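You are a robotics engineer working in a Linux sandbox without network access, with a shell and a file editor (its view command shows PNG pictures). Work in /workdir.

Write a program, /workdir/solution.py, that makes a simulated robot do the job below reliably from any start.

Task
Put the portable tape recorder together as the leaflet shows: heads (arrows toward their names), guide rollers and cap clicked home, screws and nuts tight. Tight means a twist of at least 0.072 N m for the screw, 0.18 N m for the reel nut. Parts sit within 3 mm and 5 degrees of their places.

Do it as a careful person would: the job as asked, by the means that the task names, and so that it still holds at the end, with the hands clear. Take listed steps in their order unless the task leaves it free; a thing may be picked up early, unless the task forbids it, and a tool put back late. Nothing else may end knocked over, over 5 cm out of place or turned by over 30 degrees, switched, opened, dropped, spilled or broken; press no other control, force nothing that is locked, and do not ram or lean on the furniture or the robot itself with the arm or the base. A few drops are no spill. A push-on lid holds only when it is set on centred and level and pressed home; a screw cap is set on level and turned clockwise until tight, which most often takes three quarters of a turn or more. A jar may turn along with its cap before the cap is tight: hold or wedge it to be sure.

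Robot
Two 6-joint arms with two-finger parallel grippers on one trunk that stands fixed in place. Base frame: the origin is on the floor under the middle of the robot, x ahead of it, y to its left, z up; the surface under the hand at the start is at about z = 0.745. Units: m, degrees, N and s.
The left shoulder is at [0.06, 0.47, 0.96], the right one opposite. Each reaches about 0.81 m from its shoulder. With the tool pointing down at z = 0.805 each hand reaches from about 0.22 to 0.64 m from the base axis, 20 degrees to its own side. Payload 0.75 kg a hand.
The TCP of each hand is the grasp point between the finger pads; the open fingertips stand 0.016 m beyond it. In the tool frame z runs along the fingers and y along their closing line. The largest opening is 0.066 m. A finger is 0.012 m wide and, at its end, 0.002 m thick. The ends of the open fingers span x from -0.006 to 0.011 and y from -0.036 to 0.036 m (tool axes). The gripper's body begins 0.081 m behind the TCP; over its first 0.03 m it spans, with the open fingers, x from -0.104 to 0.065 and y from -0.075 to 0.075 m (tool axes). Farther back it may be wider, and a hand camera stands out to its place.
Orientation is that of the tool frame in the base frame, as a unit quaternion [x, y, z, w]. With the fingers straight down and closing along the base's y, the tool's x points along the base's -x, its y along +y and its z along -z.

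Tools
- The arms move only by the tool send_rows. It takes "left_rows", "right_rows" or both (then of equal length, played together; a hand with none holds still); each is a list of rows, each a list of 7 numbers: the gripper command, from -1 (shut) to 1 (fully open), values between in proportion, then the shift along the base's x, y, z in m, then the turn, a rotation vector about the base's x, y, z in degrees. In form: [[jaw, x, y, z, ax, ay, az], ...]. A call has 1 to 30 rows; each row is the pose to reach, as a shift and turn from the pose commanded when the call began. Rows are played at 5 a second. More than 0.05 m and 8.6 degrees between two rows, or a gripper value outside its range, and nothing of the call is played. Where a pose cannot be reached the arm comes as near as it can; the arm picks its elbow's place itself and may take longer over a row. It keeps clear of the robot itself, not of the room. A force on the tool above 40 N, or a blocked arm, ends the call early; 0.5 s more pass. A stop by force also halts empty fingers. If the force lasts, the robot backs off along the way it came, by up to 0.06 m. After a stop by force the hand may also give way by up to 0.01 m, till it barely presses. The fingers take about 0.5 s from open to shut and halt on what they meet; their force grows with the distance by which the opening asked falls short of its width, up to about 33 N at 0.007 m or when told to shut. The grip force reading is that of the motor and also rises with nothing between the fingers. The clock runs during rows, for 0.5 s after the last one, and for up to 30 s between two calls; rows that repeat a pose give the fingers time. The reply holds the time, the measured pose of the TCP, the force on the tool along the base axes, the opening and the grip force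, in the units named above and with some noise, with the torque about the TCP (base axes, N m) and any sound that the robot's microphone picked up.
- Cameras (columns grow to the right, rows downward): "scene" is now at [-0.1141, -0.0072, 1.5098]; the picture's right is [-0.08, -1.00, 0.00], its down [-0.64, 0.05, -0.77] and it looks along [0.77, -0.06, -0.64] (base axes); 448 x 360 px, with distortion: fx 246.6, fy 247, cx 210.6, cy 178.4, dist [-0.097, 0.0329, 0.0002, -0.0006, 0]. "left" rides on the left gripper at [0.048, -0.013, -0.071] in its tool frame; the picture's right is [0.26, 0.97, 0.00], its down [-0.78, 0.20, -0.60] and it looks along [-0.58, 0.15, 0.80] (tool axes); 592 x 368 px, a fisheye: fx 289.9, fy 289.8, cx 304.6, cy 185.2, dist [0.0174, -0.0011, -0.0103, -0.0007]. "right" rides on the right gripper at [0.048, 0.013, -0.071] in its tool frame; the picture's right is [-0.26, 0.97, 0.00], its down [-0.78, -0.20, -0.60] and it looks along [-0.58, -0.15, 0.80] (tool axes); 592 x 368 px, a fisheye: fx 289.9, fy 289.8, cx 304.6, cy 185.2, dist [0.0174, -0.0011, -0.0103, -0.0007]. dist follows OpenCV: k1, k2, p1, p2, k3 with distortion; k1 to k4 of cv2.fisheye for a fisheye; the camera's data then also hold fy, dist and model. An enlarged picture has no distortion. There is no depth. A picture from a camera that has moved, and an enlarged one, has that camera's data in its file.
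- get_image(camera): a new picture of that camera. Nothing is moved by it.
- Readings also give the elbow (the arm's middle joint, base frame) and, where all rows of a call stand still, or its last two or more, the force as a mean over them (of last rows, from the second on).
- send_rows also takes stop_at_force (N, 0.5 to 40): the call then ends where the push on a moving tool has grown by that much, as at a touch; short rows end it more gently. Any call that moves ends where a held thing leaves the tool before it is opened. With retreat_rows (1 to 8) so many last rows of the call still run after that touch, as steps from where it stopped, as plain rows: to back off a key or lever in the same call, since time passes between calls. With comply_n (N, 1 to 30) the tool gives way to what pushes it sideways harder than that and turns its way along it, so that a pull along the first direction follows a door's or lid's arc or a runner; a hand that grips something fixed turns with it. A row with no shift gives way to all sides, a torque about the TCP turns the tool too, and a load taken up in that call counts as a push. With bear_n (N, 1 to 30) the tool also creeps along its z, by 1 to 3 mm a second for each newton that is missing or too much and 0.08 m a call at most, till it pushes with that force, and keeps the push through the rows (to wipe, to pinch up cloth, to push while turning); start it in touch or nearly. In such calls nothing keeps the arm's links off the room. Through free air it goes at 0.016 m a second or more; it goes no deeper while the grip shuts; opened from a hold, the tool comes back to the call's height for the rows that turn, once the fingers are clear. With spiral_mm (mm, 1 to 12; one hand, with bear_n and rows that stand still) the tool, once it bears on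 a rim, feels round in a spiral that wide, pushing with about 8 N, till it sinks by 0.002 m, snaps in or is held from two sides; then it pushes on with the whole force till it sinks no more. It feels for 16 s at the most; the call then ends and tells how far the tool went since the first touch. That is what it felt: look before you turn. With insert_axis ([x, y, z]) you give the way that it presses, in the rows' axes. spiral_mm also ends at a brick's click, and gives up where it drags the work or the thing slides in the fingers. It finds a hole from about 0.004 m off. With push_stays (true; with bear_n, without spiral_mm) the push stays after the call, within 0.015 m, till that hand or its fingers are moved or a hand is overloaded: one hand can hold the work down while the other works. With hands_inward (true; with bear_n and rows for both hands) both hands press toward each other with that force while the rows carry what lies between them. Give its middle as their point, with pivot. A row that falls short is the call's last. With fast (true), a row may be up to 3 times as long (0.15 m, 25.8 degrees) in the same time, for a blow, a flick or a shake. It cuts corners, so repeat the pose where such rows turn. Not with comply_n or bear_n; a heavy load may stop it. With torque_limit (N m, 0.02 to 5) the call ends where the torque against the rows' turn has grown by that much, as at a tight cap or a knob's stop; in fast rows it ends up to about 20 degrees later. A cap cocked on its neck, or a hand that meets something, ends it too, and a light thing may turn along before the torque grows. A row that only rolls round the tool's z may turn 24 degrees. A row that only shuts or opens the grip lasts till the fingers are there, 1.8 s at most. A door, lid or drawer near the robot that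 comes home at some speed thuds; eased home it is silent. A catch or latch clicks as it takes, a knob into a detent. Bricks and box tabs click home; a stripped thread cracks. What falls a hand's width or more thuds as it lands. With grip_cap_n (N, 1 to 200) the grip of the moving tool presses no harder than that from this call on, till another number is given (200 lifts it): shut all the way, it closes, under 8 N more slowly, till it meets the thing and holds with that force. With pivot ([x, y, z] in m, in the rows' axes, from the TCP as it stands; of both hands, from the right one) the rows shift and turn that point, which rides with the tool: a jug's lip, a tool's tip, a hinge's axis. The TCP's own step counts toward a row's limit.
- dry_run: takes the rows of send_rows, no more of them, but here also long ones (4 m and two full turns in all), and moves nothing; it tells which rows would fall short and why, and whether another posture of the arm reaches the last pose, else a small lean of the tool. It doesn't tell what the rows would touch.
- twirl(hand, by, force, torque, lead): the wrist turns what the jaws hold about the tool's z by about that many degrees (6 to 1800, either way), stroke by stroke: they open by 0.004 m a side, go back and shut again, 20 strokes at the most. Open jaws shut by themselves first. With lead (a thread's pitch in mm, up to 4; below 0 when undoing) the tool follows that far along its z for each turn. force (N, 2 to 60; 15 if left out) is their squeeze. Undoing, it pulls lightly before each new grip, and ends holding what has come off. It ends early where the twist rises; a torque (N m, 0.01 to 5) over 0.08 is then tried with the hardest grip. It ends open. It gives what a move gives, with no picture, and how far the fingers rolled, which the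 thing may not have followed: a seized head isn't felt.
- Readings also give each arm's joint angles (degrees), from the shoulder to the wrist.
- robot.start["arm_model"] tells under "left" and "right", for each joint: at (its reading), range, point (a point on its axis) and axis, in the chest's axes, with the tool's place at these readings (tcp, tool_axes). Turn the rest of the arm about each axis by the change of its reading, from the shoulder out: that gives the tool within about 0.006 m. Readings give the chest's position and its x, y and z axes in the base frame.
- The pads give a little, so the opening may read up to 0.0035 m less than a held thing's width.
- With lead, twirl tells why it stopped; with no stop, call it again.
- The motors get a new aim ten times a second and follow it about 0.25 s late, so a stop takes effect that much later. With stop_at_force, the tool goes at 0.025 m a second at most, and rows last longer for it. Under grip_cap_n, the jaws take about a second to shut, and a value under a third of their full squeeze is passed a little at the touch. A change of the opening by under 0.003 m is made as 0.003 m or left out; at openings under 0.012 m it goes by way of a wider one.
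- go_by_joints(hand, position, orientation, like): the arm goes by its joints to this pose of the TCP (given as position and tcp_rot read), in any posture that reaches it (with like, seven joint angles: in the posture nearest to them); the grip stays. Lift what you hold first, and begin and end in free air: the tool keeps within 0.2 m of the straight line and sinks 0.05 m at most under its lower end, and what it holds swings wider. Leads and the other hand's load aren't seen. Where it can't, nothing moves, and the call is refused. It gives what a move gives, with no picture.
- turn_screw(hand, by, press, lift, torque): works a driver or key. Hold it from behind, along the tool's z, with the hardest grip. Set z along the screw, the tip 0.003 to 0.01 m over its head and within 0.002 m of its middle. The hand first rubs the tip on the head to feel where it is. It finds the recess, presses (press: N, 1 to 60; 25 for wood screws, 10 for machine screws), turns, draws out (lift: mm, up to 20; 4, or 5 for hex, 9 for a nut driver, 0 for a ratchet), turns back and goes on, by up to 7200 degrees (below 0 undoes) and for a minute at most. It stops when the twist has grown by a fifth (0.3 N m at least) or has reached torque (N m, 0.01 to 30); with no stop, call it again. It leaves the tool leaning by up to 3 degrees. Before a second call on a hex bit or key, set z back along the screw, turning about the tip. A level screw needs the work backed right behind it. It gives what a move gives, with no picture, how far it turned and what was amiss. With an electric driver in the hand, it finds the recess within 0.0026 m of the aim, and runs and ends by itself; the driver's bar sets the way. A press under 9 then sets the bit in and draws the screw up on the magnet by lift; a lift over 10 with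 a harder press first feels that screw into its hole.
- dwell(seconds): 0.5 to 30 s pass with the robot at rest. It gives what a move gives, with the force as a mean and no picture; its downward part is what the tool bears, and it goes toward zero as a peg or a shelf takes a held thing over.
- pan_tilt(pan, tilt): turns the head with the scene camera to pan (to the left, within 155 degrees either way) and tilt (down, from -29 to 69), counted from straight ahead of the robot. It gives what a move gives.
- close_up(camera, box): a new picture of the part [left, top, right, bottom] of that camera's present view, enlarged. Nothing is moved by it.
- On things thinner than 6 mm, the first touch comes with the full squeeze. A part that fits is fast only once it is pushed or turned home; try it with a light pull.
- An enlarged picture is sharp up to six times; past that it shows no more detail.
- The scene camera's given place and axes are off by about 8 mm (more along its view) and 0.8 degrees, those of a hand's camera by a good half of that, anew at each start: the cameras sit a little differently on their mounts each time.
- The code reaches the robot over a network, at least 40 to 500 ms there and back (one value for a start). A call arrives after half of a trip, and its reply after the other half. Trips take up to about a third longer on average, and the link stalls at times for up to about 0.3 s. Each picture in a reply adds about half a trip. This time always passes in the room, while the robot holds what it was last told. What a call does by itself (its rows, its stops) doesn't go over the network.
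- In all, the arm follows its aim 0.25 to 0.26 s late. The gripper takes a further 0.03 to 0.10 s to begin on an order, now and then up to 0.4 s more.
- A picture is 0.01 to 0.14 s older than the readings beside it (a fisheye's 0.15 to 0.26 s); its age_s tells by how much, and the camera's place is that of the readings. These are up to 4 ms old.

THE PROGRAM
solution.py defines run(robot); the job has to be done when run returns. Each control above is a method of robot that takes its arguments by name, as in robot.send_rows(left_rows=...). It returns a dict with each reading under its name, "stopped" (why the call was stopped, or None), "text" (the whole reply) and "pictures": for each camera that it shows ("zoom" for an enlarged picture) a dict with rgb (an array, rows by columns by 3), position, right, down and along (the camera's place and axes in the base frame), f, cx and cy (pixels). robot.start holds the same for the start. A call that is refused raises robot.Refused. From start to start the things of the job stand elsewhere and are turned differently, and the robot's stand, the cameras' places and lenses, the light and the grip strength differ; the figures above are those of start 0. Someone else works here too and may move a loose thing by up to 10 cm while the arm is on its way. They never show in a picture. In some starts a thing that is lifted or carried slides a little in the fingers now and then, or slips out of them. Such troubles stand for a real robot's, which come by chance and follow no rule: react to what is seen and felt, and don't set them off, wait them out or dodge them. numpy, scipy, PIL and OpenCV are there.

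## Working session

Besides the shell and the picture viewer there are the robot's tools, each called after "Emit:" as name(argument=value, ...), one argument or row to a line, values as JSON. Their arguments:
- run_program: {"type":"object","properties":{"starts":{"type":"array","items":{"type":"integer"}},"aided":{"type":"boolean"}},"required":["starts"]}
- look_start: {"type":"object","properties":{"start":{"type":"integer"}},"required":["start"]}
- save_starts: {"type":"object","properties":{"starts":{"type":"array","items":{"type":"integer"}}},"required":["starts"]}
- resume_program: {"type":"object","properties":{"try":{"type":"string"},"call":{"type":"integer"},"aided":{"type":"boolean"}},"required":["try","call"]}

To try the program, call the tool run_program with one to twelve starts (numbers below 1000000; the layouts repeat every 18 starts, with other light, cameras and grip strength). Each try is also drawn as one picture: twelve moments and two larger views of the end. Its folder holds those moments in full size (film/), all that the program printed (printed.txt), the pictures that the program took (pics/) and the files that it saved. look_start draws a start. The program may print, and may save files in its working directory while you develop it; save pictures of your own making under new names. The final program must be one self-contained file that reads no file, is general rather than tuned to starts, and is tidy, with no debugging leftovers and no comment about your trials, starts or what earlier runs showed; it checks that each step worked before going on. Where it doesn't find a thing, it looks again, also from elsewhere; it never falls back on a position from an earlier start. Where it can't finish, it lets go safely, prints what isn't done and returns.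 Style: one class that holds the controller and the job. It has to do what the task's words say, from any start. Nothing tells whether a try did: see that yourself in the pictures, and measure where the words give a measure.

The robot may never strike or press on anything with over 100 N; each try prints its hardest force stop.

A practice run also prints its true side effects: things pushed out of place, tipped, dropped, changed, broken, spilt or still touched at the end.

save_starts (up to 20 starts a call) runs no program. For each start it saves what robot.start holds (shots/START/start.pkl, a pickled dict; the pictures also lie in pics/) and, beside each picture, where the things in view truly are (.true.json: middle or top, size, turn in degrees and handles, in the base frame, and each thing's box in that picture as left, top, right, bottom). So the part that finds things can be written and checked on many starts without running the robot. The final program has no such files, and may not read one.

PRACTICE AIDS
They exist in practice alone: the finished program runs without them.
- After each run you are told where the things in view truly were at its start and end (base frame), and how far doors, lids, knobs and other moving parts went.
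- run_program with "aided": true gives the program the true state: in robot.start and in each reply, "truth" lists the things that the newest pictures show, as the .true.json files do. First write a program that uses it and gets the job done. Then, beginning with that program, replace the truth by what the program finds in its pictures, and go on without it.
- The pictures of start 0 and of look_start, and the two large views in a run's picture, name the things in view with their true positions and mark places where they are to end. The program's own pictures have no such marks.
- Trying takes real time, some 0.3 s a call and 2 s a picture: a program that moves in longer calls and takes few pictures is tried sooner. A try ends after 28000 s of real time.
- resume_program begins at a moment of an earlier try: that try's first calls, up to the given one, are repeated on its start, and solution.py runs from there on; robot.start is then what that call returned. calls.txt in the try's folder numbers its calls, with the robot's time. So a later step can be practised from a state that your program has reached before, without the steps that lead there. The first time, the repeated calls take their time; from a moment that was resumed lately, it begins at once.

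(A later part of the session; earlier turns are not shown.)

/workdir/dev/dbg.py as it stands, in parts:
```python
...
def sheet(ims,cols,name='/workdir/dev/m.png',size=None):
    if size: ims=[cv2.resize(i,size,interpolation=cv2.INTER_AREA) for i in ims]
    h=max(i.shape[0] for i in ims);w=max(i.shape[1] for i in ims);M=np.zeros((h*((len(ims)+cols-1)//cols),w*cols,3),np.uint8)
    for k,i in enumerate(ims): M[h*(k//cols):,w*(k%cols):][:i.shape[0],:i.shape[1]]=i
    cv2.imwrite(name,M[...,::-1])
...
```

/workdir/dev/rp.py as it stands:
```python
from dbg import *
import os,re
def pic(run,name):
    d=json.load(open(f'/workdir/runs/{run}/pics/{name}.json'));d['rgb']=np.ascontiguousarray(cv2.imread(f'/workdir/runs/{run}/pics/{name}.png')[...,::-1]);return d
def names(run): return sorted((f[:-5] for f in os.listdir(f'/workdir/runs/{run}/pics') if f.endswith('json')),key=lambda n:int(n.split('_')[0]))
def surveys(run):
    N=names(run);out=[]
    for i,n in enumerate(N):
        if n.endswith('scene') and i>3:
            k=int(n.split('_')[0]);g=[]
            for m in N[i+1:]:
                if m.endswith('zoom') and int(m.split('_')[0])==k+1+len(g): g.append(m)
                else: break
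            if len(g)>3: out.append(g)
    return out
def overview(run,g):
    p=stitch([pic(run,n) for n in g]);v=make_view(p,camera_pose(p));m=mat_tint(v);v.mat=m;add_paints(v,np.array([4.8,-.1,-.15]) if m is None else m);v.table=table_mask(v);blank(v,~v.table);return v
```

```bash
cd /workdir; cat dev/src/f_job.py | sed -n 420,440p; cat dev/src/e_robot.py | sed -n 1,330p
```

```text
        mishaps, shaken = Counter(), True
        while (seat := self.next_seat()) and mishaps[id(seat)] < 8 and self.reply["time_s"] < PATIENCE:
            try:
                if shaken:
                    self.recover()
                else:
                    self.advance(seat)
                shaken = False
            except (Mishap, self.robot.Refused, ValueError) as mishap:
                print(f"{seat.name}: {mishap}")
                mishaps[id(seat)] += 1
                shaken = True
        if self.next_seat():
            self.let_go()
            print("Not done:", ", ".join(seat.name for seat in SEATS if not (self.thing_on(seat) and self.thing_on(seat).done)))
        for hand in HANDS:
            self.park(hand)


def run(robot):
    Assembler(robot).run()


# ---------------------------------------------------------------- the robot

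LAG = np.radians([[-0.2, -1.6, -0.55, -0.12, -0.3, -0.12], [0.2, -0.5, -0.1, 0.12, -0.05, 0.12]])
LAG_RANGE = np.radians(1.3)
PLAY = np.radians([0.4, 1.0, 0.5, 0.3, 0.25, 0.25])
STIFFNESS = np.array([100, 255, 180, 60, 110, 15])
READ_SIGNS = {"left": (-1, 1, 1, -1, 1, -1), "right": (1, 1, 1, 1, 1, 1)}
FINGERTIPS, TOW_LAG = shift(z=15), 11 * MM
LEAN_BACK = {"left": frame(origin=(0.2, 0.68, 1)) @ leaning(55, 0), "right": frame(origin=(0.2, -0.68, 1)) @ leaning(-55, 0)}
OFFSETS, MOUNT = {"left": slice(0, 6), "right": slice(12, 18)}, {"left": slice(6, 12), "right": slice(18, 24)}
FLEX, PLACE = slice(24, 30), slice(30, 36)
FLEX_SPREAD = spread(0.7, 0.3)
TILE, CLEAR_CASE = np.array([90, 72]), 1.1
PATIENCE = 4200  # s


class Mishap(Exception):
    """A step did not work out; the job looks again and tries anew."""


def loose_thing(name, found, height):
    """A thing's pose is in the world while it lies about, in the tool's frame while held, and in the recorder's on its seat."""
    return SimpleNamespace(name=name, kind=THINGS[name], pose=found.pose, merit=found.merit, level=height, seat=None,
                           latched=False, done=False)


def doubt_about(part, pose, millimetres, degrees):
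    """The covariance, in a part's frame, of steps about its middle along and around the base's axes."""
    return seen_from(inv(pose) @ frame(origin=carry(pose, part.middle)), spread(millimetres, degrees))


def line(start, end, millimetres, degrees=7.5):
    """Evenly spaced poses from one pose (left out) to another."""
    step = apart(start, end)
    count = int(max(np.linalg.norm(step[:3]) / MM / millimetres, np.degrees(np.linalg.norm(step[3:])) / degrees)) + 1
    return [nudged(start, step * (i + 1) / count) for i in range(count)]


def bearing(hand, point):
    """The heading (degrees) from a shoulder to a point."""
    return np.degrees(np.arctan2(*(point - SHOULDER[hand])[1::-1]))


def jacobian(hand, joints):
    """The tool's shift and turn, in the base's axes, for a turn of each joint."""
    tool, moved = tool_at(hand, joints), tool_at(hand, joints + 1e-5 * np.eye(6))
    return np.c_[moved[:, :3, 3] - tool[:3, 3], rotvec(moved[:, :3, :3] @ tool[:3, :3].T)].T / 1e-5


class Assembler:
    """The controller and the job."""

    def __init__(self, robot):
        self.robot, self.reply = robot, robot.start
        self.arms = {hand: SimpleNamespace(aim=self.joints(hand), lag=LAG.copy(), rising=np.ones(6, bool), jaw=1.0, parked=False,
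                                           mount=inv(self.read_pose(hand)) @ camera_pose(robot.start["pictures"][hand]))
                     for hand in HANDS}
        self.mats = dict.fromkeys(HANDS + ("scene",), np.array([4.8, -0.1, -0.15]))
        self.errors, self.doubt = np.zeros(36), np.zeros((36, 36))
        self.surveyed, self.seen, self.looked_from = None, None, np.eye(4)
        self.floor, self.bare = np.full(MAP_SIZE, TABLE, np.float32), np.zeros(MAP_SIZE, bool)
        self.things, self.refuted, self.barred = [], [], []
        self.held, self.offered, self.leg = None, None, None
        self.snapped, self.moored = False, False

    # ---- where the hands and the recorder are

    def read_pose(self, hand):
        return frame(Rotation.from_quat(self.reply[hand + "_tcp_rot"]).as_matrix(), self.reply[hand + "_position"])

    def joints(self, hand):
        """The motors' angles, made finer than their readings with the help of the tool's pose."""
        angles = np.radians(np.delete(self.reply[hand + "_joint angles"], 2)) * READ_SIGNS[hand]
        tool, pose = tool_at(hand, angles), self.read_pose(hand)
        miss = np.r_[pose[:3, 3] - tool[:3, 3], rotvec(pose[:3, :3] @ tool[:3, :3].T)]
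        weights = np.array([5, 5, 5, 0.8, 0.8, 0.8])
        gain = jacobian(hand, angles) * weights[:, None]
        return angles + np.linalg.solve(gain.T @ gain + np.eye(6), gain.T @ (miss * weights))

    def gap(self, hand):
        return self.reply[hand + "_width"] / MM

    def tool(self, hand, errors=None, joints=None):
        """Where the tool truly is, as far as the pictures have told."""
        errors = self.errors if errors is None else errors
        joints = self.joints(hand) if joints is None else joints
        return nudged(tool_at(hand, joints + errors[OFFSETS[hand]]), errors[FLEX])

    def mount(self, hand, errors=None):
        return nudged(self.arms[hand].mount, (self.errors if errors is None else errors)[MOUNT[hand]])

    def recorder(self, errors=None):
        return nudged(self.surveyed, (self.errors if errors is None else errors)[PLACE])

    def scenery(self, *without):
        """The shapes of the recorder and of the things that lie about or are fitted, in the world."""
        return placed(lumps(RECORDER.shape), self.recorder()) + [
            body for thing in self.things if not any(thing is other for other in without)
            for body in placed(lumps(thing.kind.shape), self.pose_of(thing))]

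    def landmarks(self):
        """The round parts that are home, and the shape of the recorder with them in its own frame."""
        things = [thing for thing in self.things if thing.done and thing.kind.period < 360]
        fitted = [each for thing in things for each in placed(thing.kind.shape, inv(self.recorder()) @ self.pose_of(thing))]
        return things, RECORDER.shape + [each for each in fitted if each.facing is None]

    def ledges(self):
        """The level faces of the recorder on which a loose part may lie, by their heights."""
        ledges = {TABLE + DECK: placed(DECK_TOP, self.recorder())}
        for thing in self.things:
            if thing.seat and thing.name == "head cover":
                ledges[TABLE + DECK + COVER] = placed(COVER_TOP, self.pose_of(thing))
        return ledges

    def thing_on(self, seat):
        return next((thing for thing in self.things if thing.seat is seat), None)

    def pose_of(self, thing):
        if thing.done:
            return self.recorder() @ thing.seat.pose @ turn("z", yaw_of(thing.pose))
        return self.recorder() @ thing.pose if thing.seat else thing.pose

    def reliefs(self, *without):
        return reliefs_of(self.floor, self.scenery(*without))

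    # ---- moving

    def play(self, paths, **options):
        """Plays paths of poses as rows, for one hand or both; tells why the robot stopped early, if it did."""
        rows = {}
        for hand, poses in paths.items():
            poses, base = np.array(poses), tool_at(hand, self.arms[hand].aim)
            turns = np.degrees(rotvec(poses[:, :3, :3] @ base[:3, :3].T))
            jaws = np.full(len(poses), self.arms[hand].jaw)
            rows[hand + "_rows"] = np.c_[jaws, poses[:, :3, 3] - base[:3, 3], turns].round(7).tolist()
        self.reply = reply = self.robot.send_rows(**rows, **options)
        self.snapped |= "snap" in reply["text"]
        for hand, poses in paths.items():
            arm = self.arms[hand]
            arm.aim, arm.parked = joints_for(hand, poses[-1]), False
            if reply["stopped"] or "out of reach" in reply["text"]:
                arm.aim = self.joints(hand) + arm.lag.mean(0)
                self.swing_to(hand, arm.aim)
        return reply["stopped"]

    def send(self, hand, aims, gap=None, **options):
        """Takes an arm through joint aims, after setting the fingers if asked."""
        arm = self.arms[hand]
        ends = tool_at(hand, np.array([arm.aim, *aims]))
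        steps = [pose for start, end in zip(ends, ends[1:]) for pose in line(start, end, 48, 25 if options.get("fast") else 8.4)]
        if gap is not None:
            steps, arm.jaw = [ends[0]] + steps, float(np.clip(gap / 33 - 1, -1, 1))
        for first in range(0, len(steps), 30):
            if stopped := self.play({hand: steps[first:first + 30]}, **options):
                return stopped
        return None

    def swing_to(self, hand, aim):
        """Gives an arm a new aim by its joints, whatever it was told before, if the robot finds a way there."""
        pose = tool_at(hand, aim)
        with suppress(self.robot.Refused):
            self.reply = self.robot.go_by_joints(
                hand=hand, position=pose[:3, 3].tolist(), orientation=Rotation.from_matrix(pose[:3, :3]).as_quat().tolist(),
                like=np.insert(np.degrees(aim) * READ_SIGNS[hand], 2, 0).tolist())
            self.arms[hand].aim = aim

    def follow(self, hand, tools, gap=None, pushes=0, **options):
        """Takes the tool through true poses, allowing for the joints' sag and friction, and pushing down (N) if asked."""
        arm, before, aims = self.arms[hand], self.joints(hand), []
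        unflexed = np.array(tools) @ inv(nudged(np.eye(4), self.errors[FLEX]))
        wanted = joints_for(hand, unflexed, SAFE_REACH) - self.errors[OFFSETS[hand]]
        for joints, push in zip(wanted, np.broadcast_to(pushes, len(wanted))):
            moves = (abs(joints - before) > np.radians(0.12)) & (push < 6)
            arm.rising, before = np.where(moves, joints > before, arm.rising), np.where(moves, joints, before)
            aims.append(joints + np.where(arm.rising, arm.lag[1], arm.lag[0]) - jacobian(hand, joints)[2] * push / STIFFNESS)
        return self.send(hand, aims, gap, **options)

    def glide(self, hand, tools, gap=None, fast=False):
        """Follows poses through free air."""
        stopped = self.follow(hand, tools, gap, fast=fast)
        if stopped:
            raise Mishap(stopped)
        self.learn_lag(hand)

    def touching(self, hand):
        return self.reply[hand + "_ft_force"][2] > 5.5

    def learn_lag(self, hand):
        """Notes how far the joints rest behind their aims. Only the shoulder's lag is learnt for each direction apart."""
        if not self.touching(hand):
            arm = self.arms[hand]
            change = arm.aim - self.joints(hand) - np.where(arm.rising, arm.lag[1], arm.lag[0])
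            arm.lag += change
            arm.lag[int(not arm.rising[1]), 1] -= change[1]
            arm.lag = arm.lag.clip(LAG - LAG_RANGE, LAG + LAG_RANGE)

    def tip(self, tool):
        """The point that has to be placed exactly: the fingertips, or the leading end of the held part."""
        return (tool @ (self.held.pose @ shift(z=self.held.kind.lead) if self.held else FINGERTIPS))[:3, 3]

    def nudge(self, hand, goal, sinking=False):
        """A small, slow step toward a pose. The large joints turn back only for a good reason, and the wrist makes up for them.
        While the tool is sinking, the shoulder only lowers the arm."""
        arm, tool = self.arms[hand], self.tool(hand)
        gain, tip = jacobian(hand, self.joints(hand)), self.tip(tool)
        gain[:3] += np.cross(gain[3:].T, tip - tool[:3, 3]).T
        miss = np.r_[self.tip(goal) - tip, rotvec(goal[:3, :3] @ tool[:3, :3].T)]
        weights, large, options = np.array([1000, 1000, 800, 50, 50, 30]), np.arange(6) < 3, []
        for flips in np.ndindex(2, 2, 2, 1, 1, 1):
            rising = arm.rising ^ np.bool_(flips)
            found = lsq_linear(np.vstack([gain * weights[:, None], 40 * np.eye(6)]), np.r_[miss * weights, np.zeros(6)],
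                               (np.where(large & rising, 0, -1), np.where(large & ~rising, 0, 1)), "bvls")
            options.append((found.cost + 0.3 * sum(flips) + 100 * (sinking and not rising[1]), found.x))
        step = 0.9 * min(options, key=lambda option: option[0])[1]
        back = (abs(step) > np.radians(0.03)) & ((step > 0) != arm.rising)
        arm.rising = arm.rising ^ back
        step += 0.7 * back * np.sign(step) * PLAY
        stopped = self.send(hand, [arm.aim + step])
        if stopped:
            raise Mishap(stopped)

    def tip_miss(self, hand, goal):
        return (self.tip(self.tool(hand)) - self.tip(goal)) / MM

    def creep(self, hand, goal, within, tries=6):
        """Nudges the tip to within so many millimetres of a pose, but no lower than what it meets."""
        for _ in range(tries):
            miss = self.tip_miss(hand, goal)
            blocked = max(miss[2], 0) * self.touching(hand)
            if np.hypot(*miss[:2]) < within and abs(miss[2] - blocked) < max(1.5 * within, 1.2):
                return True
            self.nudge(hand, shift(z=blocked) @ goal)
        return False

    def settle(self, hand, goal, within, pace=12, gap=None):
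        """Brings the tool down to a pose, as exactly as asked if friction allows."""
        for _ in range(2):
            step = apart(self.tool(hand), goal)
            if np.linalg.norm(step[:3]) > 4.5 * MM or np.linalg.norm(step[3:]) > np.radians(1.5) or gap:
                above = shift(z=1.5) @ goal
                detour = [shift(z=5) @ above] if self.tool(hand)[2, 3] < above[2, 3] + MM else []
                self.glide(hand, line(self.tool(hand), (detour + [above])[0], pace) + [above] * len(detour), gap)
            there, gap = self.creep(hand, goal, within), None
            self.learn_lag(hand)
            if there:
                break
        if np.linalg.norm(self.tip_miss(hand, goal)) > 12:
            raise Mishap("the hand is held up")

    def travel(self, hand, goal, gap=None, alone=True):
        """Up, across and down to a pose, clear of everything on the way."""
        if alone:
            self.park(HANDS[hand == "left"])
        here = self.tool(hand)
        first, last = joints_for(hand, here), joints_for(hand, goal)
        count = int(max(np.linalg.norm(goal[:3, 3] - here[:3, 3]) / 0.04, np.degrees(np.linalg.norm(last - first)) / 9)) + 2
        shares = np.linspace(0, 1, count + 1)
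        shares = 0.5 * shares + 0.25 * (1 - np.cos(np.pi * shares))
        path = tool_at(hand, first + shares[:, None] * (last - first))
        path[:, :3, 3] = here[:3, 3] + shares[:, None] * (goal[:3, 3] - here[:3, 3])
        points = np.vstack(hand_points(50) + ((carry(self.held.pose, footprint(self.held.kind)),) if self.held else ()))
        fine = np.array([[nudged(a, share * apart(a, b)) for share in np.linspace(0, 1, 6)] for a, b in zip(path, path[1:])])
        rise = (22 - headroom(self.reliefs(self.held)[2], fine.reshape(-1, 4, 4), points)).reshape(count, -1) * MM
        needed = np.where(rise > 0, fine[..., 2, 3] + rise, 0).max(1)
        rows_away = abs(np.arange(count + 1)[:, None] - np.arange(count) - 0.5)
        path[:, 2, 3] = np.maximum(path[:, 2, 3], (needed - 0.025 * np.maximum(rows_away - 2.5, 0)).max(1))
        self.glide(hand, line(here, path[0], 25) + list(path[1:]) + line(path[-1], goal, 20), gap)

    def park(self, hand):
        """Takes an arm out of the other's way and out of the head camera's view."""
        arm, goal = self.arms[hand], joints_for(hand, LEAN_BACK[hand])
        if not arm.parked:
            here = self.tool(hand)
            if here[2, 3] < 0.98:
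                self.follow(hand, line(here, frame(origin=(0, 0, 1 - here[2, 3])) @ here, 40))
            self.swing_to(hand, goal)
            if abs(self.joints(hand) - goal).max() > 0.15:
                self.send(hand, np.linspace(arm.aim, goal, 21)[1:])
                self.swing_to(hand, goal)
            arm.lag, arm.parked = LAG.copy(), True

    def lift(self, hand, by):
        self.glide(hand, line(self.tool(hand), shift(z=by) @ self.tool(hand), 7))

    def grip(self, hand, gap):
        self.send(hand, [], gap)

    # ---- looking with a hand's camera

    def look(self, hand, box=(140, 0, 470, 330)):
        """A view from a resting hand. What the arm's flex was elsewhere is forgotten as it moves on."""
        self.send(hand, [self.arms[hand].aim])
        picture = self.robot.close_up(camera=hand, box=list(box))["pictures"]["zoom"]
        step, self.looked_from = apart(self.looked_from, self.tool(hand)), self.tool(hand)
        kept = np.exp(-np.linalg.norm(step[:3]) / 0.12 - np.linalg.norm(step[3:]) / 0.7)
        self.errors[FLEX] *= kept
        self.doubt[FLEX] *= kept
        self.doubt[:, FLEX] *= kept
        self.doubt[FLEX, FLEX] += (1 - kept ** 2) * FLEX_SPREAD
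        self.doubt[PLACE, PLACE] += spread((0.1, 0.1, 0), (0, 0, 0.02))
        return self.restated(make_view(picture, np.eye(4), hand))

    def paint(self, view, camera, height=TABLE, names=()):
        """Sorts a view's colours, taking the table or a ledge for the ground of the things named."""
        mat = mat_tint(view)
        if mat is not None:
            self.mats[camera] = mat
        add_paints(view, self.mats[camera], self.ledge_mask(view, height) if height > TABLE else None, "screw" in names)

    def ledge_mask(self, view, height, margin=0):
        """The pixels in which a ledge is not hidden by the fingers or by what is fixed to the recorder."""
        fixed = view.screens + self.scenery(*(thing for thing in self.things if not thing.seat))
        higher = [body for body in fixed if body.points[:, 2].max() > height + 3 * MM]
        return silhouette(view, self.ledges().get(height, [])) & ~silhouette(view, higher, margin)

    def restated(self, view, *without):
        """The view with the camera's pose as now believed, and with all that can hide things from it but those given."""
        tool = self.tool(view.hand)
        view.pose = tool @ self.mount(view.hand)
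        view.screens = placed(fingers_shape(self.gap(view.hand), 75, 1), tool)
        for thing in self.things:
            if not any(thing is other for other in without):
                if thing is self.held:
                    view.screens += placed(lumps(thing.kind.shape), tool @ thing.pose)
                elif thing.seat:
                    view.screens += placed(lumps(thing.kind.shape), self.pose_of(thing))
        return view
```

```bash
cd /workdir; cat dev/src/e_robot.py | sed -n 330,663p
```

```text
    def observe(self, view, shape, predict, least):
        """Corrects the errors' estimate by where a shape, predicted from them in the camera's frame, shows in a view.
        Where it shows poorly, the estimate may be worse than thought."""
        guess, best = predict(self.errors), None
        gain = np.array([apart(guess, predict(self.errors + step)) for step in 1e-5 * np.eye(36)]).T / 1e-5
        for doubt in (self.doubt, 2 * self.doubt):
            covariance = gain @ doubt @ gain.T + spread(0.15, 0.08)
            wide = best or np.trace(covariance[3:, 3:]) > np.radians(0.75) ** 2
            found = fit(view, shape, view.pose @ guess, covariance, 8 if wide else 0)
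            if not best or found.score > best[0].score + 0.1:
                best = found, doubt, covariance
            if best[0].score > 0.68:
                break
        found, doubt, covariance = best
        if found.score < least:
            return False
        spreads = doubt @ gain.T
        self.errors = self.errors + spreads @ np.linalg.solve(covariance, apart(view.pose @ guess, found.pose))
        self.doubt = doubt - spreads @ np.linalg.solve(np.eye(6) + found.information @ covariance, found.information) @ spreads.T
        return True

    def sight_recorder(self, view, least=0.4):
        hand, joints, (things, shape) = view.hand, self.joints(view.hand), self.landmarks()
        return self.observe(self.restated(view, *things), shape, lambda errors: inv(
            self.tool(hand, errors, joints) @ self.mount(hand, errors)) @ self.recorder(errors), least)

    def sight_fingers(self, view):
        """The black fingers show best in a picture whose bright parts are flattened."""
        dark = make_view(dict(rgb=np.minimum(view.rgb, np.uint8(np.percentile(view.rgb, 60) * 0.6)), f=view.f,
                              cx=view.centre[0], cy=view.centre[1]), view.pose)
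        return self.observe(dark, fingers_shape(self.gap(view.hand)), lambda errors: inv(self.mount(view.hand, errors)), 0.8)

    def hover(self, hand, point, side=0, lean=-30, backs=(110, 150, 190)):
        """Holds the open hand so that its camera looks at a point."""
        options = np.array([frame(origin=point) @ leaning(bearing(hand, point) + side + 180 * (lean < 0) + veer, np.sign(lean) * tilt)
                            @ turn("y", -20) @ shift(z=-back) @ turn("y", 20)
                            for veer in (0, -15, 15) for tilt in abs(lean) + np.array([0, 10, 20, 30]) for back in backs])
        costs = tool_costs(hand, options, self.reliefs(), 66) + 0.015 * np.arange(len(options))
        if not np.isfinite(costs.min()):
            raise Mishap("a place to look from is out of reach")
        self.travel(hand, options[costs.argmin()], 66)

    def calibrate(self, hand):
        """Learns the camera's mount from the fingers, and the joints' offsets from the recorder seen in several postures."""
        middle, sights = self.recorder()[:3, 3] + (-0.04, 0.05 if hand == "left" else -0.05, 0), 0
        for side, lean in ((0, -30), (35, 25), (-35, -40)):
            self.hover(hand, middle, side, lean)
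            view = self.look(hand, (120, 0, 488, 368))
            self.sight_fingers(view)
            sights += self.sight_recorder(view, 0.55)
        if sights < 2:
            raise Mishap(f"the {hand} camera does not make out the recorder")

    # ---- surveying the table

    def overview(self):
        """One sharp picture of the table from the head, with the arms out of its way."""
        for hand in HANDS:
            self.park(hand)
        picture = self.robot.get_image(camera="scene")["pictures"]["scene"]
        whole = make_view(picture, camera_pose(picture))
        spots = pixels(whole, level(oblong(190, 850, -560, 600), TABLE / MM)).clip(0, whole.size)
        columns, rows = (np.linspace(low, high - tile, int(np.ceil((high - low - 4) / (tile - 4)))).astype(int).tolist()
                         for low, high, tile in zip(spots.min(0), spots.max(0), TILE))
        picture = stitch([self.robot.close_up(camera="scene", box=[x, y, *(TILE + (x, y)).tolist()])["pictures"]["zoom"]
                          for y in rows for x in columns])
        view = make_view(picture, camera_pose(picture))
        self.paint(view, "scene")
        view.table = table_mask(view)
        blank(view, ~view.table)
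        return view

    def spot_recorder(self, view):
        """The recorder's pose as the head's camera has it."""
        shape = self.landmarks()[1]
        if self.seen is not None:
            found = fit(view, shape, self.seen, spread((6, 6, 0.3), (0.05, 0.05, 2)), 6)
            if found.score > 0.6:
                return found.pose
        found = find_recorder(view)
        if not found or found.score < 0.45:
            raise Mishap("the recorder is not to be seen")
        return found.pose

    def learn_robot(self, view, seen):
        """Starts the estimate of all errors afresh from a first sight of the recorder."""
        self.errors, self.doubt = np.zeros(36), np.zeros((36, 36))
        self.surveyed = frame(righted(seen)[:3, :3], ground(view, pixels(view, seen[:3, 3]), TABLE + DECK))
        self.doubt[PLACE, PLACE] = spread((14, 14, 1), (0.1, 0.1, 1.5))
        for hand in HANDS:
            self.doubt[OFFSETS[hand], OFFSETS[hand]] = np.diag(np.radians([0.5, 0.5, 0.5, 1.5, 1.5, 3.5]) ** 2)
            self.doubt[MOUNT[hand], MOUNT[hand]] = spread((3.5, 3.5, 6), 0.6)
        for hand in HANDS:
            self.calibrate(hand)

    def survey(self):
        """Finds the recorder and all loose things anew. The first time, it has the arms calibrated on the recorder."""
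        self.things = [thing for thing in self.things if thing.seat]
        view = self.overview()
        seen, first = self.spot_recorder(view), self.seen is None
        if first:
            self.learn_robot(view, seen)
        else:
            moved = apart(self.seen, seen) * (1, 1, 0, 0, 0, 1)
            if np.linalg.norm(moved[:2]) > 1.5 * MM or abs(moved[5]) > np.radians(0.5):
                self.surveyed = nudged(self.recorder(), moved) @ inv(self.recorder()) @ self.surveyed
                self.doubt[PLACE, PLACE] += spread((4, 4, 0), (0, 0, 1))
        self.seen, view.pose = seen, self.recorder() @ inv(seen) @ view.pose
        self.list_things(view, first)

    def things_on(self, view, camera, names, height):
        """Finds things on the table or on a ledge: their names, their fits and that height."""
        margin = 3 if camera == "scene" else 7
        self.paint(view, camera, height, names)
        blank(view, ~self.ledge_mask(view, height, margin) if height > TABLE else silhouette(view, view.screens + self.scenery(), margin))
        return [(name, each, height) for name, each in find_things(view, names, height, self.refuted)]

    def list_things(self, view, first):
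        """Lists the parts that are still to be fitted. Those that do not show clearly on the table may lie on the deck,
        but from this far a screw there cannot be told from a pin's shadow."""
        wanted = [seat.name for seat in SEATS if not self.thing_on(seat)]
        blank(view, silhouette(view, self.scenery(), 3))
        found = [(name, each, TABLE) for name, each in find_things(view, wanted + list(CLUTTER), TABLE, self.refuted)]
        self.floor, self.bare = floor_of(view, view.table)
        unsure = Counter(wanted) - Counter(name for name, each, _ in found if each.merit > 1.15) - Counter(screw=2)
        if unsure and not first:
            found += self.things_on(view, "scene", list(unsure.elements()), TABLE + DECK)
        wanted += CLUTTER
        for name, each, height in sorted(found, key=lambda option: -option[1].merit):
            if name in wanted:
                wanted.remove(name)
                self.things.append(loose_thing(name, each, height))

    def loose(self, name):
        return [thing for thing in self.things if thing.name == name and not thing.seat]

    def search(self, seat):
        """Looks for a seat's part with the hands' cameras, where the head's may not see it: on the recorder, then around it.
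        It stops at a clear case, or else keeps the likeliest."""
        x, y, _ = self.recorder()[:3, 3]
        above = carry(self.recorder(), level([seat.pose[:2, 3] / MM, (-70, -10), (70, -10), (-80, 65), (80, 65)], 0))
        beside = [(x + ahead, y + side * aside, TABLE) for side in (1, -1) for ahead, aside in ((0, 0.24), (0.16, 0.12))]
        cases, self.things = self.loose(seat.name), [thing for thing in self.things if thing.name != seat.name or thing.seat]
        for spot in np.array([*above, *beside[:2], *((0.29, aside, TABLE) for aside in (0.35, 0.17, 0, -0.17, -0.35)), *beside[2:]]):
            hand, on_recorder = HANDS[int(spot[1] < 0)], spot[2] > TABLE
            with suppress(Mishap):
                self.hover(hand, spot, backs=(120, 160) if on_recorder else (180, 220))
                view = self.look(hand, (130, 0, 480, 350))
                if on_recorder:
                    self.sight_recorder(view, 0.55)
                for height in [TABLE, *self.ledges()] if on_recorder else [TABLE]:
                    for name, found, _ in self.things_on(self.restated(view), hand, [seat.name] * (1 + 2 * (height > TABLE)), height):
                        if found.merit > 0.95 and height == TABLE or found.merit > 1 and found.score > 0.45:
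                            found.merit += 0.1 * (height > TABLE)
                            cases.append(loose_thing(name, found, height))
            if any(case.merit > CLEAR_CASE for case in cases):
                break
        if not cases:
            raise Mishap(f"the {seat.name} is nowhere to be seen")
        self.things.append(max(cases, key=lambda case: case.merit))

    # ---- taking and placing

    def sight_resting(self, view, thing):
        """Finds a loose thing in a hand's view, near where it was last seen; False if it does not show there."""
        part, before, others = thing.kind, thing.pose, self.scenery(thing)
        self.paint(view, view.hand, thing.level, [thing.name])
        blank(view, silhouette(view, view.screens) | silhouette(view, others) & ~silhouette(view, placed(part.shape, before), 25))
        view.screens += others
        if part.radius > 0.05:
            found = fit(view, part.shape, before, doubt_about(part, before, (5, 5, 1.5), (0.5, 0.5, 4)), 6)
            found.colour = match(view, part, [found.pose], 0)[0][0]
        else:
            rests = part.rests + part.perches
            where = np.r_[carry(before, part.middle)[:2], thing.level], 0.02, ((2, 2, 1.5), (0.5, 0.5, 6)), 0, before
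            found = find(view, part, rests, *where)
            if found.score < 0.55:
                found = max([found] + [find(view, part, [rest], *where) for rest in rests],
                            key=lambda each: each.colour + 0.8 * each.score)
        in_place = np.linalg.norm(carry(found.pose, part.middle) - carry(before, part.middle)) < 8 * MM
        shows = found.colour + found.score > (0.85 if in_place else 1)
        if thing.level > TABLE:
            buried = heights_at(self.reliefs(thing)[0], carry(found.pose, footprint(part))) > thing.level + 5 * MM
            shows = shows and found.score > 0.42 and buried.mean() < 0.25
        if shows:
            thing.pose = nearest_copy(part, found.pose, before)
        return shows

    def visit(self, thing):
        """Finds a loose thing anew with a hand's camera; else its place is doubted."""
        spot = carry(thing.pose, thing.kind.middle)
        hand = HANDS[int(spot[1] < 0)]
        self.refuted.append((thing.name, thing.pose[:3, 3]))
        self.hover(hand, spot, backs=(80, 110, 150))
        if not self.sight_resting(self.look(hand, (110, 0, 500, 368)), thing):
            raise Mishap(f"the {thing.name} is not where it was")
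        self.refuted.pop()

    def sight_cover(self, thing):
        """Looks at the cover's long sides, till it is clear which of them is the open one."""
        middle, evidence = carry(thing.pose, thing.kind.middle), 0
        headings = sorted(wrapped(yaw_of(thing.pose) + np.array([90, -90])), key=abs)
        for hand, heading in itertools.product(HANDS[::1 if middle[1] > 0 else -1], headings):
            with suppress(Mishap):
                if abs(evidence) < 0.6:
                    self.hover(hand, middle, heading - bearing(hand, middle), 15, (110, 150))
                    view = self.look(hand, (110, 0, 500, 368))
                    evidence += closed_side(view, thing.pose) if self.sight_resting(view, thing) else 0
        if not evidence:
            self.visit(thing)
        thing.pose = thing.pose @ turn("z", 180 * (evidence < 0))

    def take(self, thing, leg):
        """Grips a resting thing as planned, after two looks from ever nearer; False if it lies otherwise than thought."""
        hand, part = leg.hand, thing.kind
        thing.pose, leg.name, self.leg = leg.start, thing.name, leg

        def grasp(back=0, up=0):
            return shift(z=up + leg.rise) @ tools_for(thing.pose @ leg.hold, leg.lean, part.room, part.bite) @ shift(z=-back)

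        stances = np.array([grasp(40, 20), grasp(22, 35), grasp(5, 50)])
        room = sum(headroom(relief, stances, hand_points(66)[1]).clip(max=0) for relief in self.reliefs(thing))
        self.travel(hand, stances[room.argmax()], min(part.width + 30, 66))
        if not self.sight_resting(self.look(hand), thing):
            self.visit(thing)
            return False
        if np.degrees(np.linalg.norm(apart(leg.start, thing.pose)[3:])) > 25:
            return False
        self.settle(hand, grasp(10, 12), 1.5, gap=min(part.width + 9, 66))
        view = self.look(hand, (185, 40, 425, 280))
        view.screens += self.scenery(thing)
        found = fit_either(view, part.shape, thing.pose, doubt_about(part, thing.pose, (1, 1, 0.8), (0.5, 0.5, 1.5)),
                           doubt_about(part, thing.pose, 4, (1, 1, 3)), 0)
        if found.score < 0.3:
            return False
        thing.pose = nearest_copy(part, found.pose, thing.pose)
        self.settle(hand, grasp(4, 8), 0.6)
        self.settle(hand, grasp(), 0.6, 4)
        self.grip(hand, 0)
        leg.start, thing.pose, self.held = thing.pose, inv(self.tool(hand)) @ thing.pose, thing
        thing.pose[1, 3] -= (thing.pose @ leg.hold)[1, 3]
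        self.check_grip(hand, thing)
        self.lift(hand, 15)
        return True

    def holds(self, hand, thing):
        return abs(self.gap(hand) - thing.kind.width + 1.5) < 3.5 + 0.04 * thing.kind.width

    def check_grip(self, hand, thing):
        if not self.holds(hand, thing):
            raise Mishap(f"the {thing.name} is not between the fingers")

    def sight_held(self, view, loose):
        """Measures how the held thing sits between the fingers; False if it does not show there."""
        thing, tool = self.held, self.tool(view.hand)
        self.check_grip(view.hand, thing)
        doubts = (spread((1.5, 0.4, 1.5), (2, 4, 2)) if loose else spread((0.6, 0.3, 0.6), (1, 1.5, 1)),
                  spread((3.5, 0.4, 3.5), (2, 12, 2)))
        found = fit_either(self.restated(view, thing), thing.kind.shape, tool @ thing.pose,
                           *(seen_from(inv(thing.pose) @ shift(z=12), doubt) for doubt in doubts))
        if found.score > 0.35:
            thing.pose = inv(tool) @ found.pose
        return found.score > 0.35

    def release(self, hand):
        """Opens a little, then draws the hand straight up."""
        thing, tool = self.held, self.tool(hand)
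        self.grip(hand, min(thing.kind.width + 9, 66))
        thing.pose, self.held = tool @ thing.pose, None
        self.lift(hand, 25)

    def put_down(self, hand, pose):
        thing = self.held
        self.travel(hand, shift(z=20) @ pose @ inv(thing.pose))
        self.sight_held(self.look(hand), True)
        goal = pose @ inv(thing.pose)
        self.settle(hand, shift(z=6) @ goal, 2)
        self.follow(hand, line(self.tool(hand), shift(z=-1.5) @ goal, 3))
        self.release(hand)
        thing.pose, thing.level = pose, TABLE + DECK * (pose[2, 3] > TABLE + DECK / 2)

    def set_aside(self, thing, taken=()):
        """Moves a loose part to an open spot, off the shapes given, if need be by its ends; False if it cannot."""
        part, later = thing.kind, reliefs_of(self.floor, self.scenery(thing) + list(taken))
        for grasped in [part] * 2 + ([endways(part, thing.pose)] * 2 if abs(thing.pose[2, 2]) < 0.5 else []):
            spots = np.concatenate(parking_poses(grasped, later[0], self.bare, thing.pose[2, 2] < 0.9) or [np.zeros((0, 4, 4))])
            if len(spots):
                leg = first_leg(grasped, thing.pose, spots, grasp_costs(grasped, spots, later), self.reliefs(thing))
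                thing.kind = grasped
                if np.isfinite(leg.cost) and self.take(thing, leg):
                    self.put_down(leg.hand, leg.end)
                    thing.kind, self.leg = part, None
                    return True
                thing.kind = part
        return False

    def make_room(self, thing):
        """Frees a part that cannot be gripped where it lies, by setting it or one of its neighbours aside."""
        def between(other):
            return np.linalg.norm(other.pose[:3, 3] - thing.pose[:3, 3]) - other.kind.radius * (other is not thing)

        loose = sorted((other for other in self.things if other.name in KINDS and not other.seat), key=between)
        if not any(self.set_aside(other, placed(thing.kind.shape, thing.pose)) for other in loose
                   if between(other) < thing.kind.radius + 25 * MM):
            raise Mishap(f"there is no way to bring the {thing.name} to its place")

    def fetch(self, seat):
        """Takes a part for a seat in a grasp that suits it, handing it over or turning it on the table if need be."""
        misled = sum(name == seat.name for name, _ in self.refuted) > 1
        if not any(thing.merit > CLEAR_CASE * misled for thing in self.loose(seat.name)):
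            self.search(seat)
        if seat.name == "head cover":
            self.sight_cover(self.loose(seat.name)[0])
        barred = [leg for leg in self.barred if leg.name == seat.name]
        for attempt in range(8):
            options = []
            for thing in self.loose(seat.name):
                reliefs = self.reliefs(thing)
                goals, costs = seat_costs(seat, self.recorder(), reliefs)
                options.append((first_leg(thing.kind, thing.pose, self.recorder() @ goals, costs, reliefs, self.bare, barred), thing))
            leg, thing = min(options, key=lambda option: option[0].cost)
            if not np.isfinite(leg.cost):
                if attempt % 2:
                    self.make_room(thing)
                else:
                    self.visit(thing)
            elif not self.take(thing, leg):
                barred.append(leg)
            elif leg.last:
                return leg.hand, inv(self.recorder()) @ leg.end
            else:
                self.put_down(leg.hand, leg.end)
        raise Mishap(f"the {seat.name} could not be brought into a fit grasp")
```

```bash
cd /workdir; ls runs | tail -14; cat runs/038_start292/printed.txt; grep -n -i "snap" runs/038_start292/calls.txt | head -20; head -c 1500 runs/038_start292/calls.txt; ls runs/038_start292 runs/038_start292/film
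```

```text
037_start284
037_start286
038_start288
038_start289
038_start290
038_start291
038_start292
038_start293
038_start294
038_start295
038_start296
038_start297
038_start298
038_start299
record head: the record head is not between the fingers
1 1.2 s pan_tilt
2 2.1 s send_rows
3 3.9 s send_rows
4 4.8 s send_rows
5 6.6 s send_rows
6 9.7 s go_by_joints
7 12.2 s go_by_joints
8 12.5 s get_image
9 12.8 s close_up
10 13.2 s close_up
11 13.6 s close_up
12 13.9 s close_up
13 14.2 s close_up
14 14.6 s close_up
15 14.9 s close_up
16 15.3 s close_up
17 30.5 s send_rows
18 31.5 s send_rows
19 31.7 s close_up
20 38.4 s send_rows
21 39.3 s send_rows
22 39.5 s close_up
23 45.7 s send_rows
24 46.6 s send_rows
25 46.9 s close_up
26 48.0 s send_rows
27 50.6 s go_by_joints
28 57.4 s send_rows
29 61.1 s send_rows
30 62.1 s send_rows
31 62.3 s close_up
32 68.7 s send_rows
33 69.6 s send_rows
34 69.8 s close_up
35 75.6 s send_rows
36 76.6 s send_rows
37 76.8 s close_up
38 92.7 s send_rows
39 93.6 s send_rows
40 93.8 s close_up
41 96.0 s send_rows
42 96.9 s send_rows
43 97.9 s send_rows
44 98.1 s close_up
45 99.2 s send_rows
46 100.1 s send_rows
47 101.5 s send_rows
48 102.4 s send_rows
49 103.4 s send_rows
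50 104.3 s send_rows
51 105.2 s send_rows
52 106.4 s send_rows
53 107.7 s send_rows
54 111.1 s send_rows
55 112.1 s send_rows
56 112.5 s close_up
57 113.8 s send_rows
58 115.3 s send_rows
59 116.5 s send_rows
60 118.0 s send_rows
61 121.8 s send_rows
62 125.0 s go_by_joints
63 130.8 s send_rows
64 131.7 s send_rows
65 131.9 s close_up
66 134.5 s send_rows
67 135.6 s send_rows
68 136.5 s send_rows
69 136.7 s close_up
70 137.8 s send_rows
71 138.8 s send_rows
72 139.7 s send_rows
73 141.1 s send_rows
74 142.0 s send_rows
75 143.0 s senruns/038_start292:
calls.txt
film
film.png
pics
printed.txt
solution.py

runs/038_start292/film:
00_0s.png
01_103s.png
02_167s.png
03_318s.png
04_616s.png
05_910s.png
06_1127s.png
07_1545s.png
08_2119s.png
09_2745s.png
10_3043s.png
11_3480s.png
```

```bash
cd /workdir/dev; cat > hv.py <<'EOF'
from rp import *
run=sys.argv[1];t0,t1=map(float,sys.argv[2:4])
C=[l.split() for l in open(f'/workdir/runs/{run}/calls.txt')]
Z=[(int(c[0]),float(c[1])) for c in C if c[3]=='close_up']
allz=[n for n in names(run) if n.endswith('zoom')]
print(len(Z),len(allz))
T=dict(zip(allz,Z))
S={n for g in surveys(run) for n in g};ims=[]
N=[n for n in allz if n not in S and int(n.split('_')[0])>20 and n in T and t0<T[n][1]<t1]
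W=int(os.environ.get('W',7));sz=int(1890/W)
for n in N:
    p=pic(run,n);im=(np.sqrt(p['rgb']/255)*255).astype(np.uint8)
    if len(sys.argv)>4: im=im[100:440,130:470].copy()
    im=cv2.resize(im,(sz,sz),interpolation=cv2.INTER_AREA);k=int(n.split('_')[0]);cv2.putText(im,f'{k} c{T[n][0]} {T[n][1]:.0f}s',(5,20),0,.6,(255,255,0),2);ims.append(im)
print(len(ims));sheet(ims[:W*W],W)
EOF
python3 hv.py 038_start292 100 1130; ls ../runs/038_start292/pics | wc -l; cat ../runs/038_start292/pics/$(ls ../runs/038_start292/pics | grep zoom.json | head -1) | head -40
```

```text
223 223
71
460
{"position": [-0.1212, 0.0, 1.4969], "right": [0.0001, -1.0, 0.0], "down": [-0.7439, -0.0001, -0.6683], "along": [0.6683, 0.0001, -0.7439], "f": 908.2, "cx": 751.2, "cy": 181.2, "age_s": 0.035}
```

View /workdir/dev/m.png

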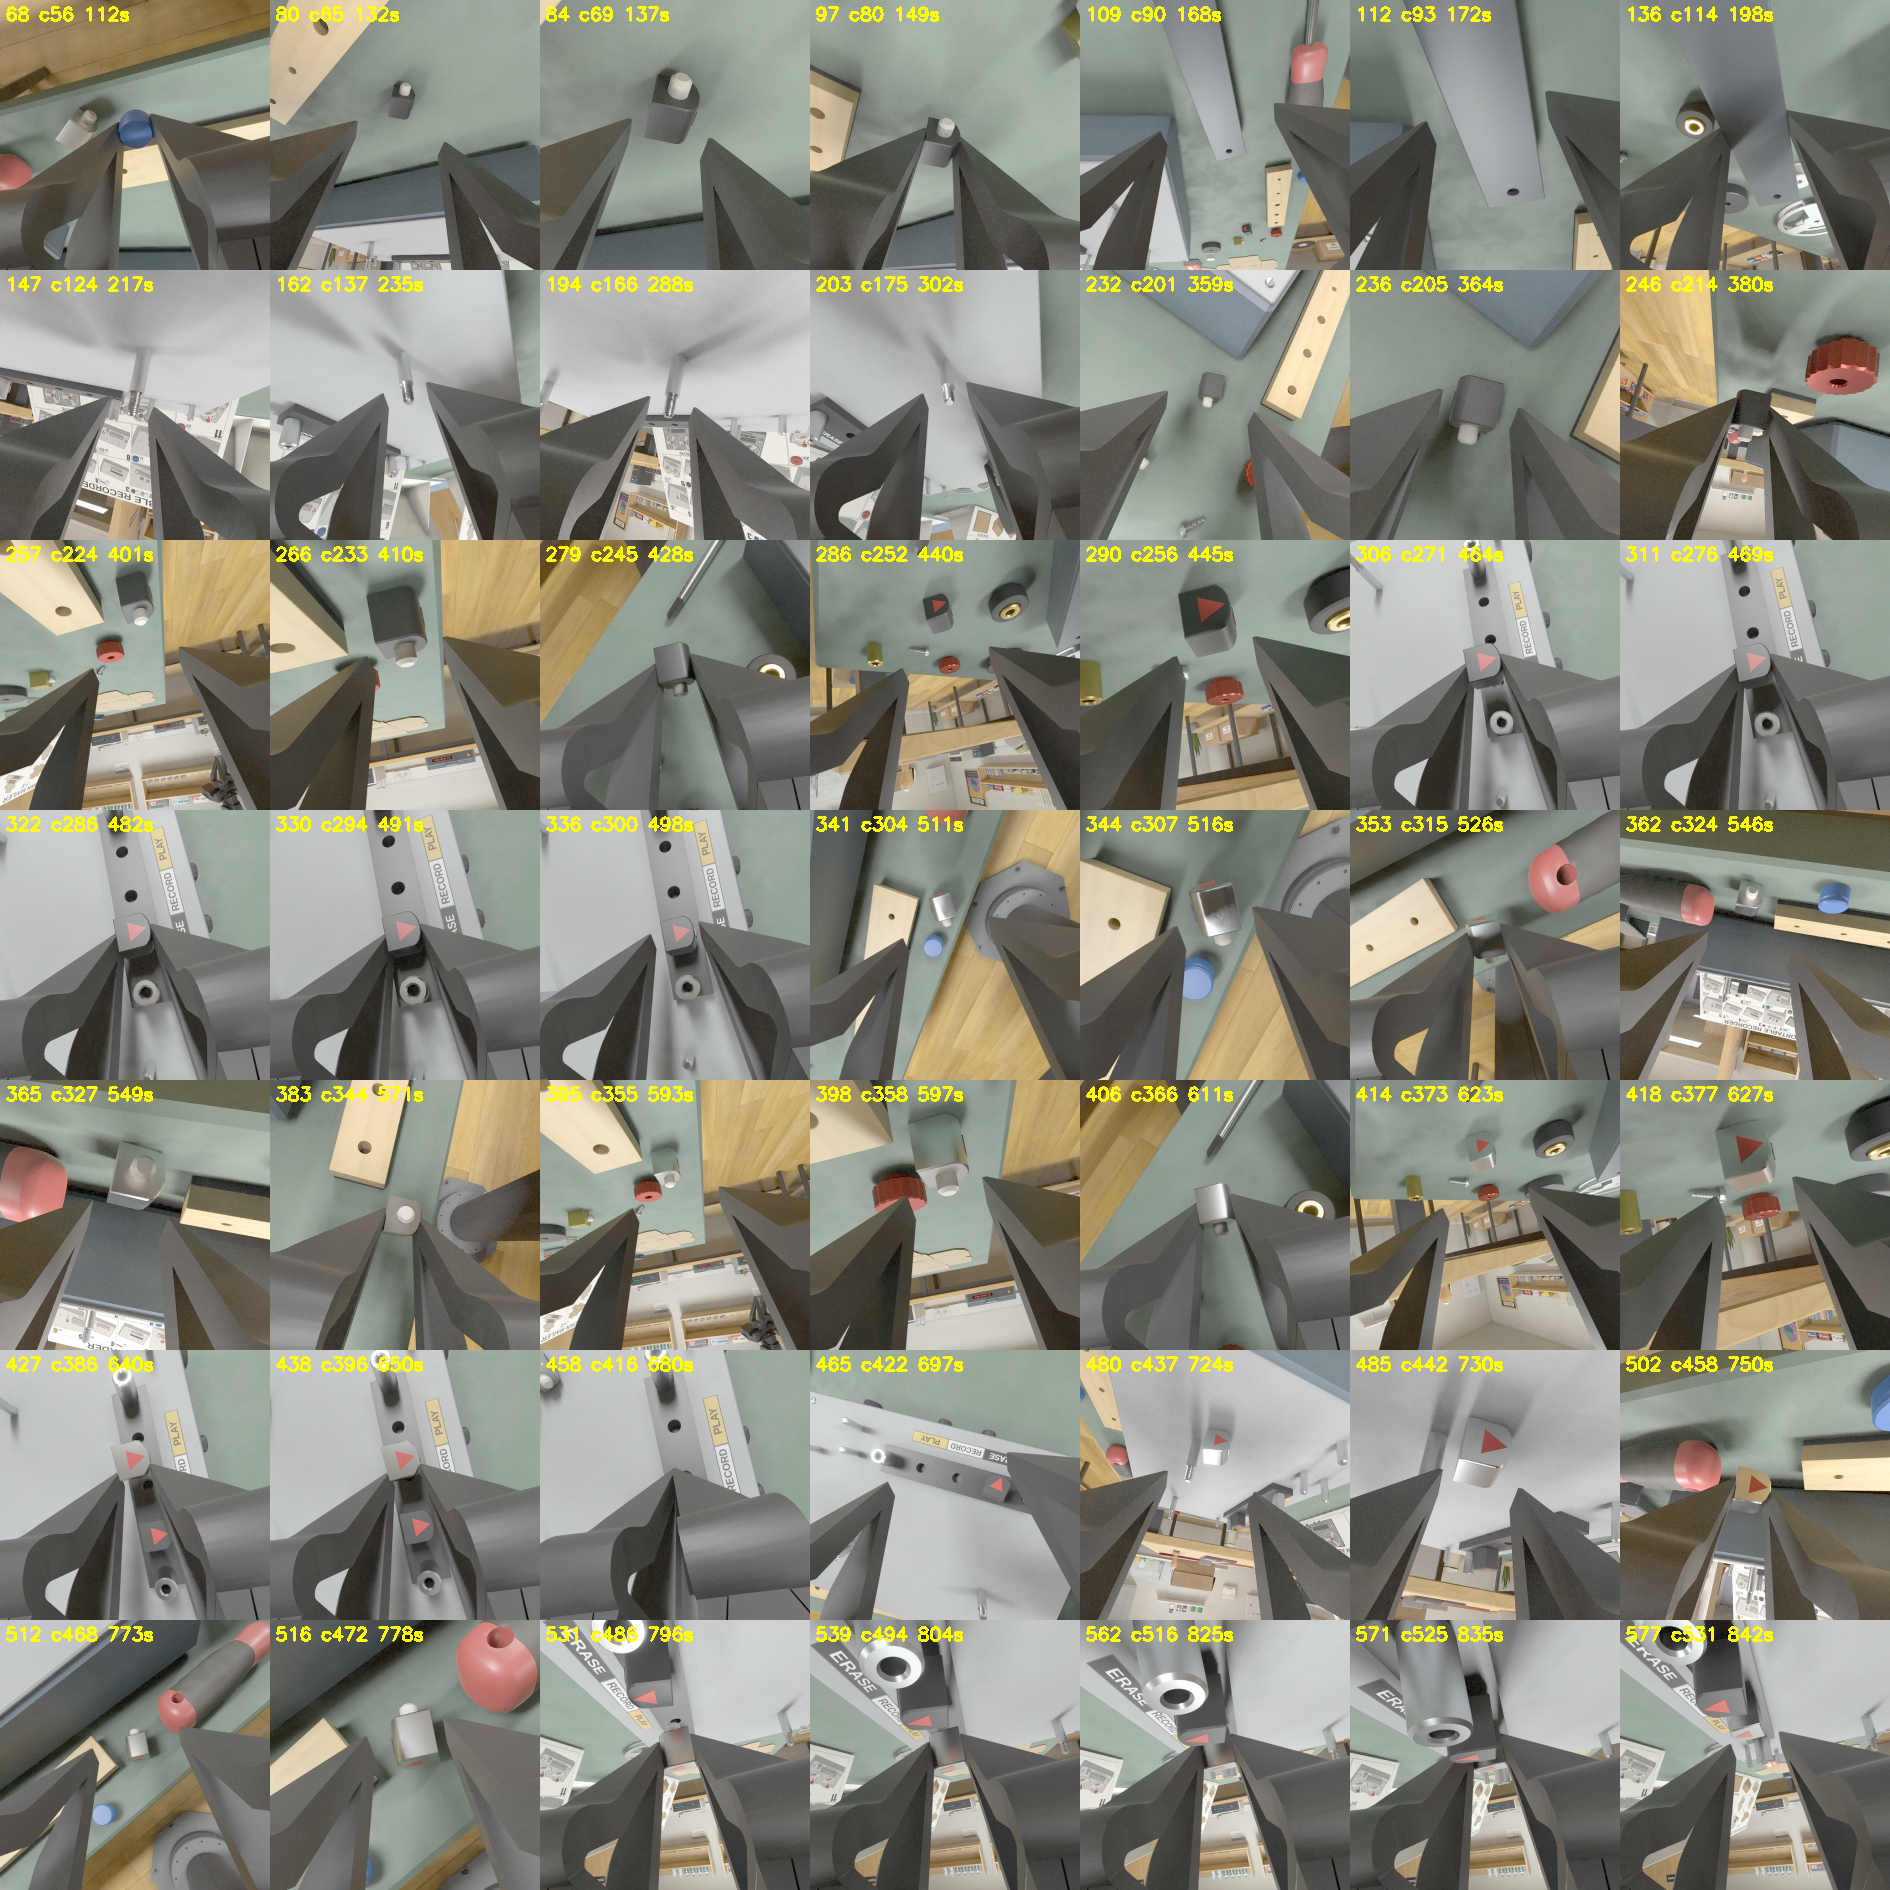

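```bash
cd /workdir/dev; W=5 python3 hv.py 038_start292 840 1140; cp m.png m0.png; python3 - <<'EOF'
from rp import *
run='038_start292'
ims=[]
for n in ['336_zoom','427_zoom','438_zoom','465_zoom','531_zoom','577_zoom']:
    p=pic(run,n);im=(np.sqrt(p['rgb']/255)*255).astype(np.uint8);ims.append(cv2.resize(im,(620,620)))
sheet(ims,3)
EOF
```

```text
223 223
23
```

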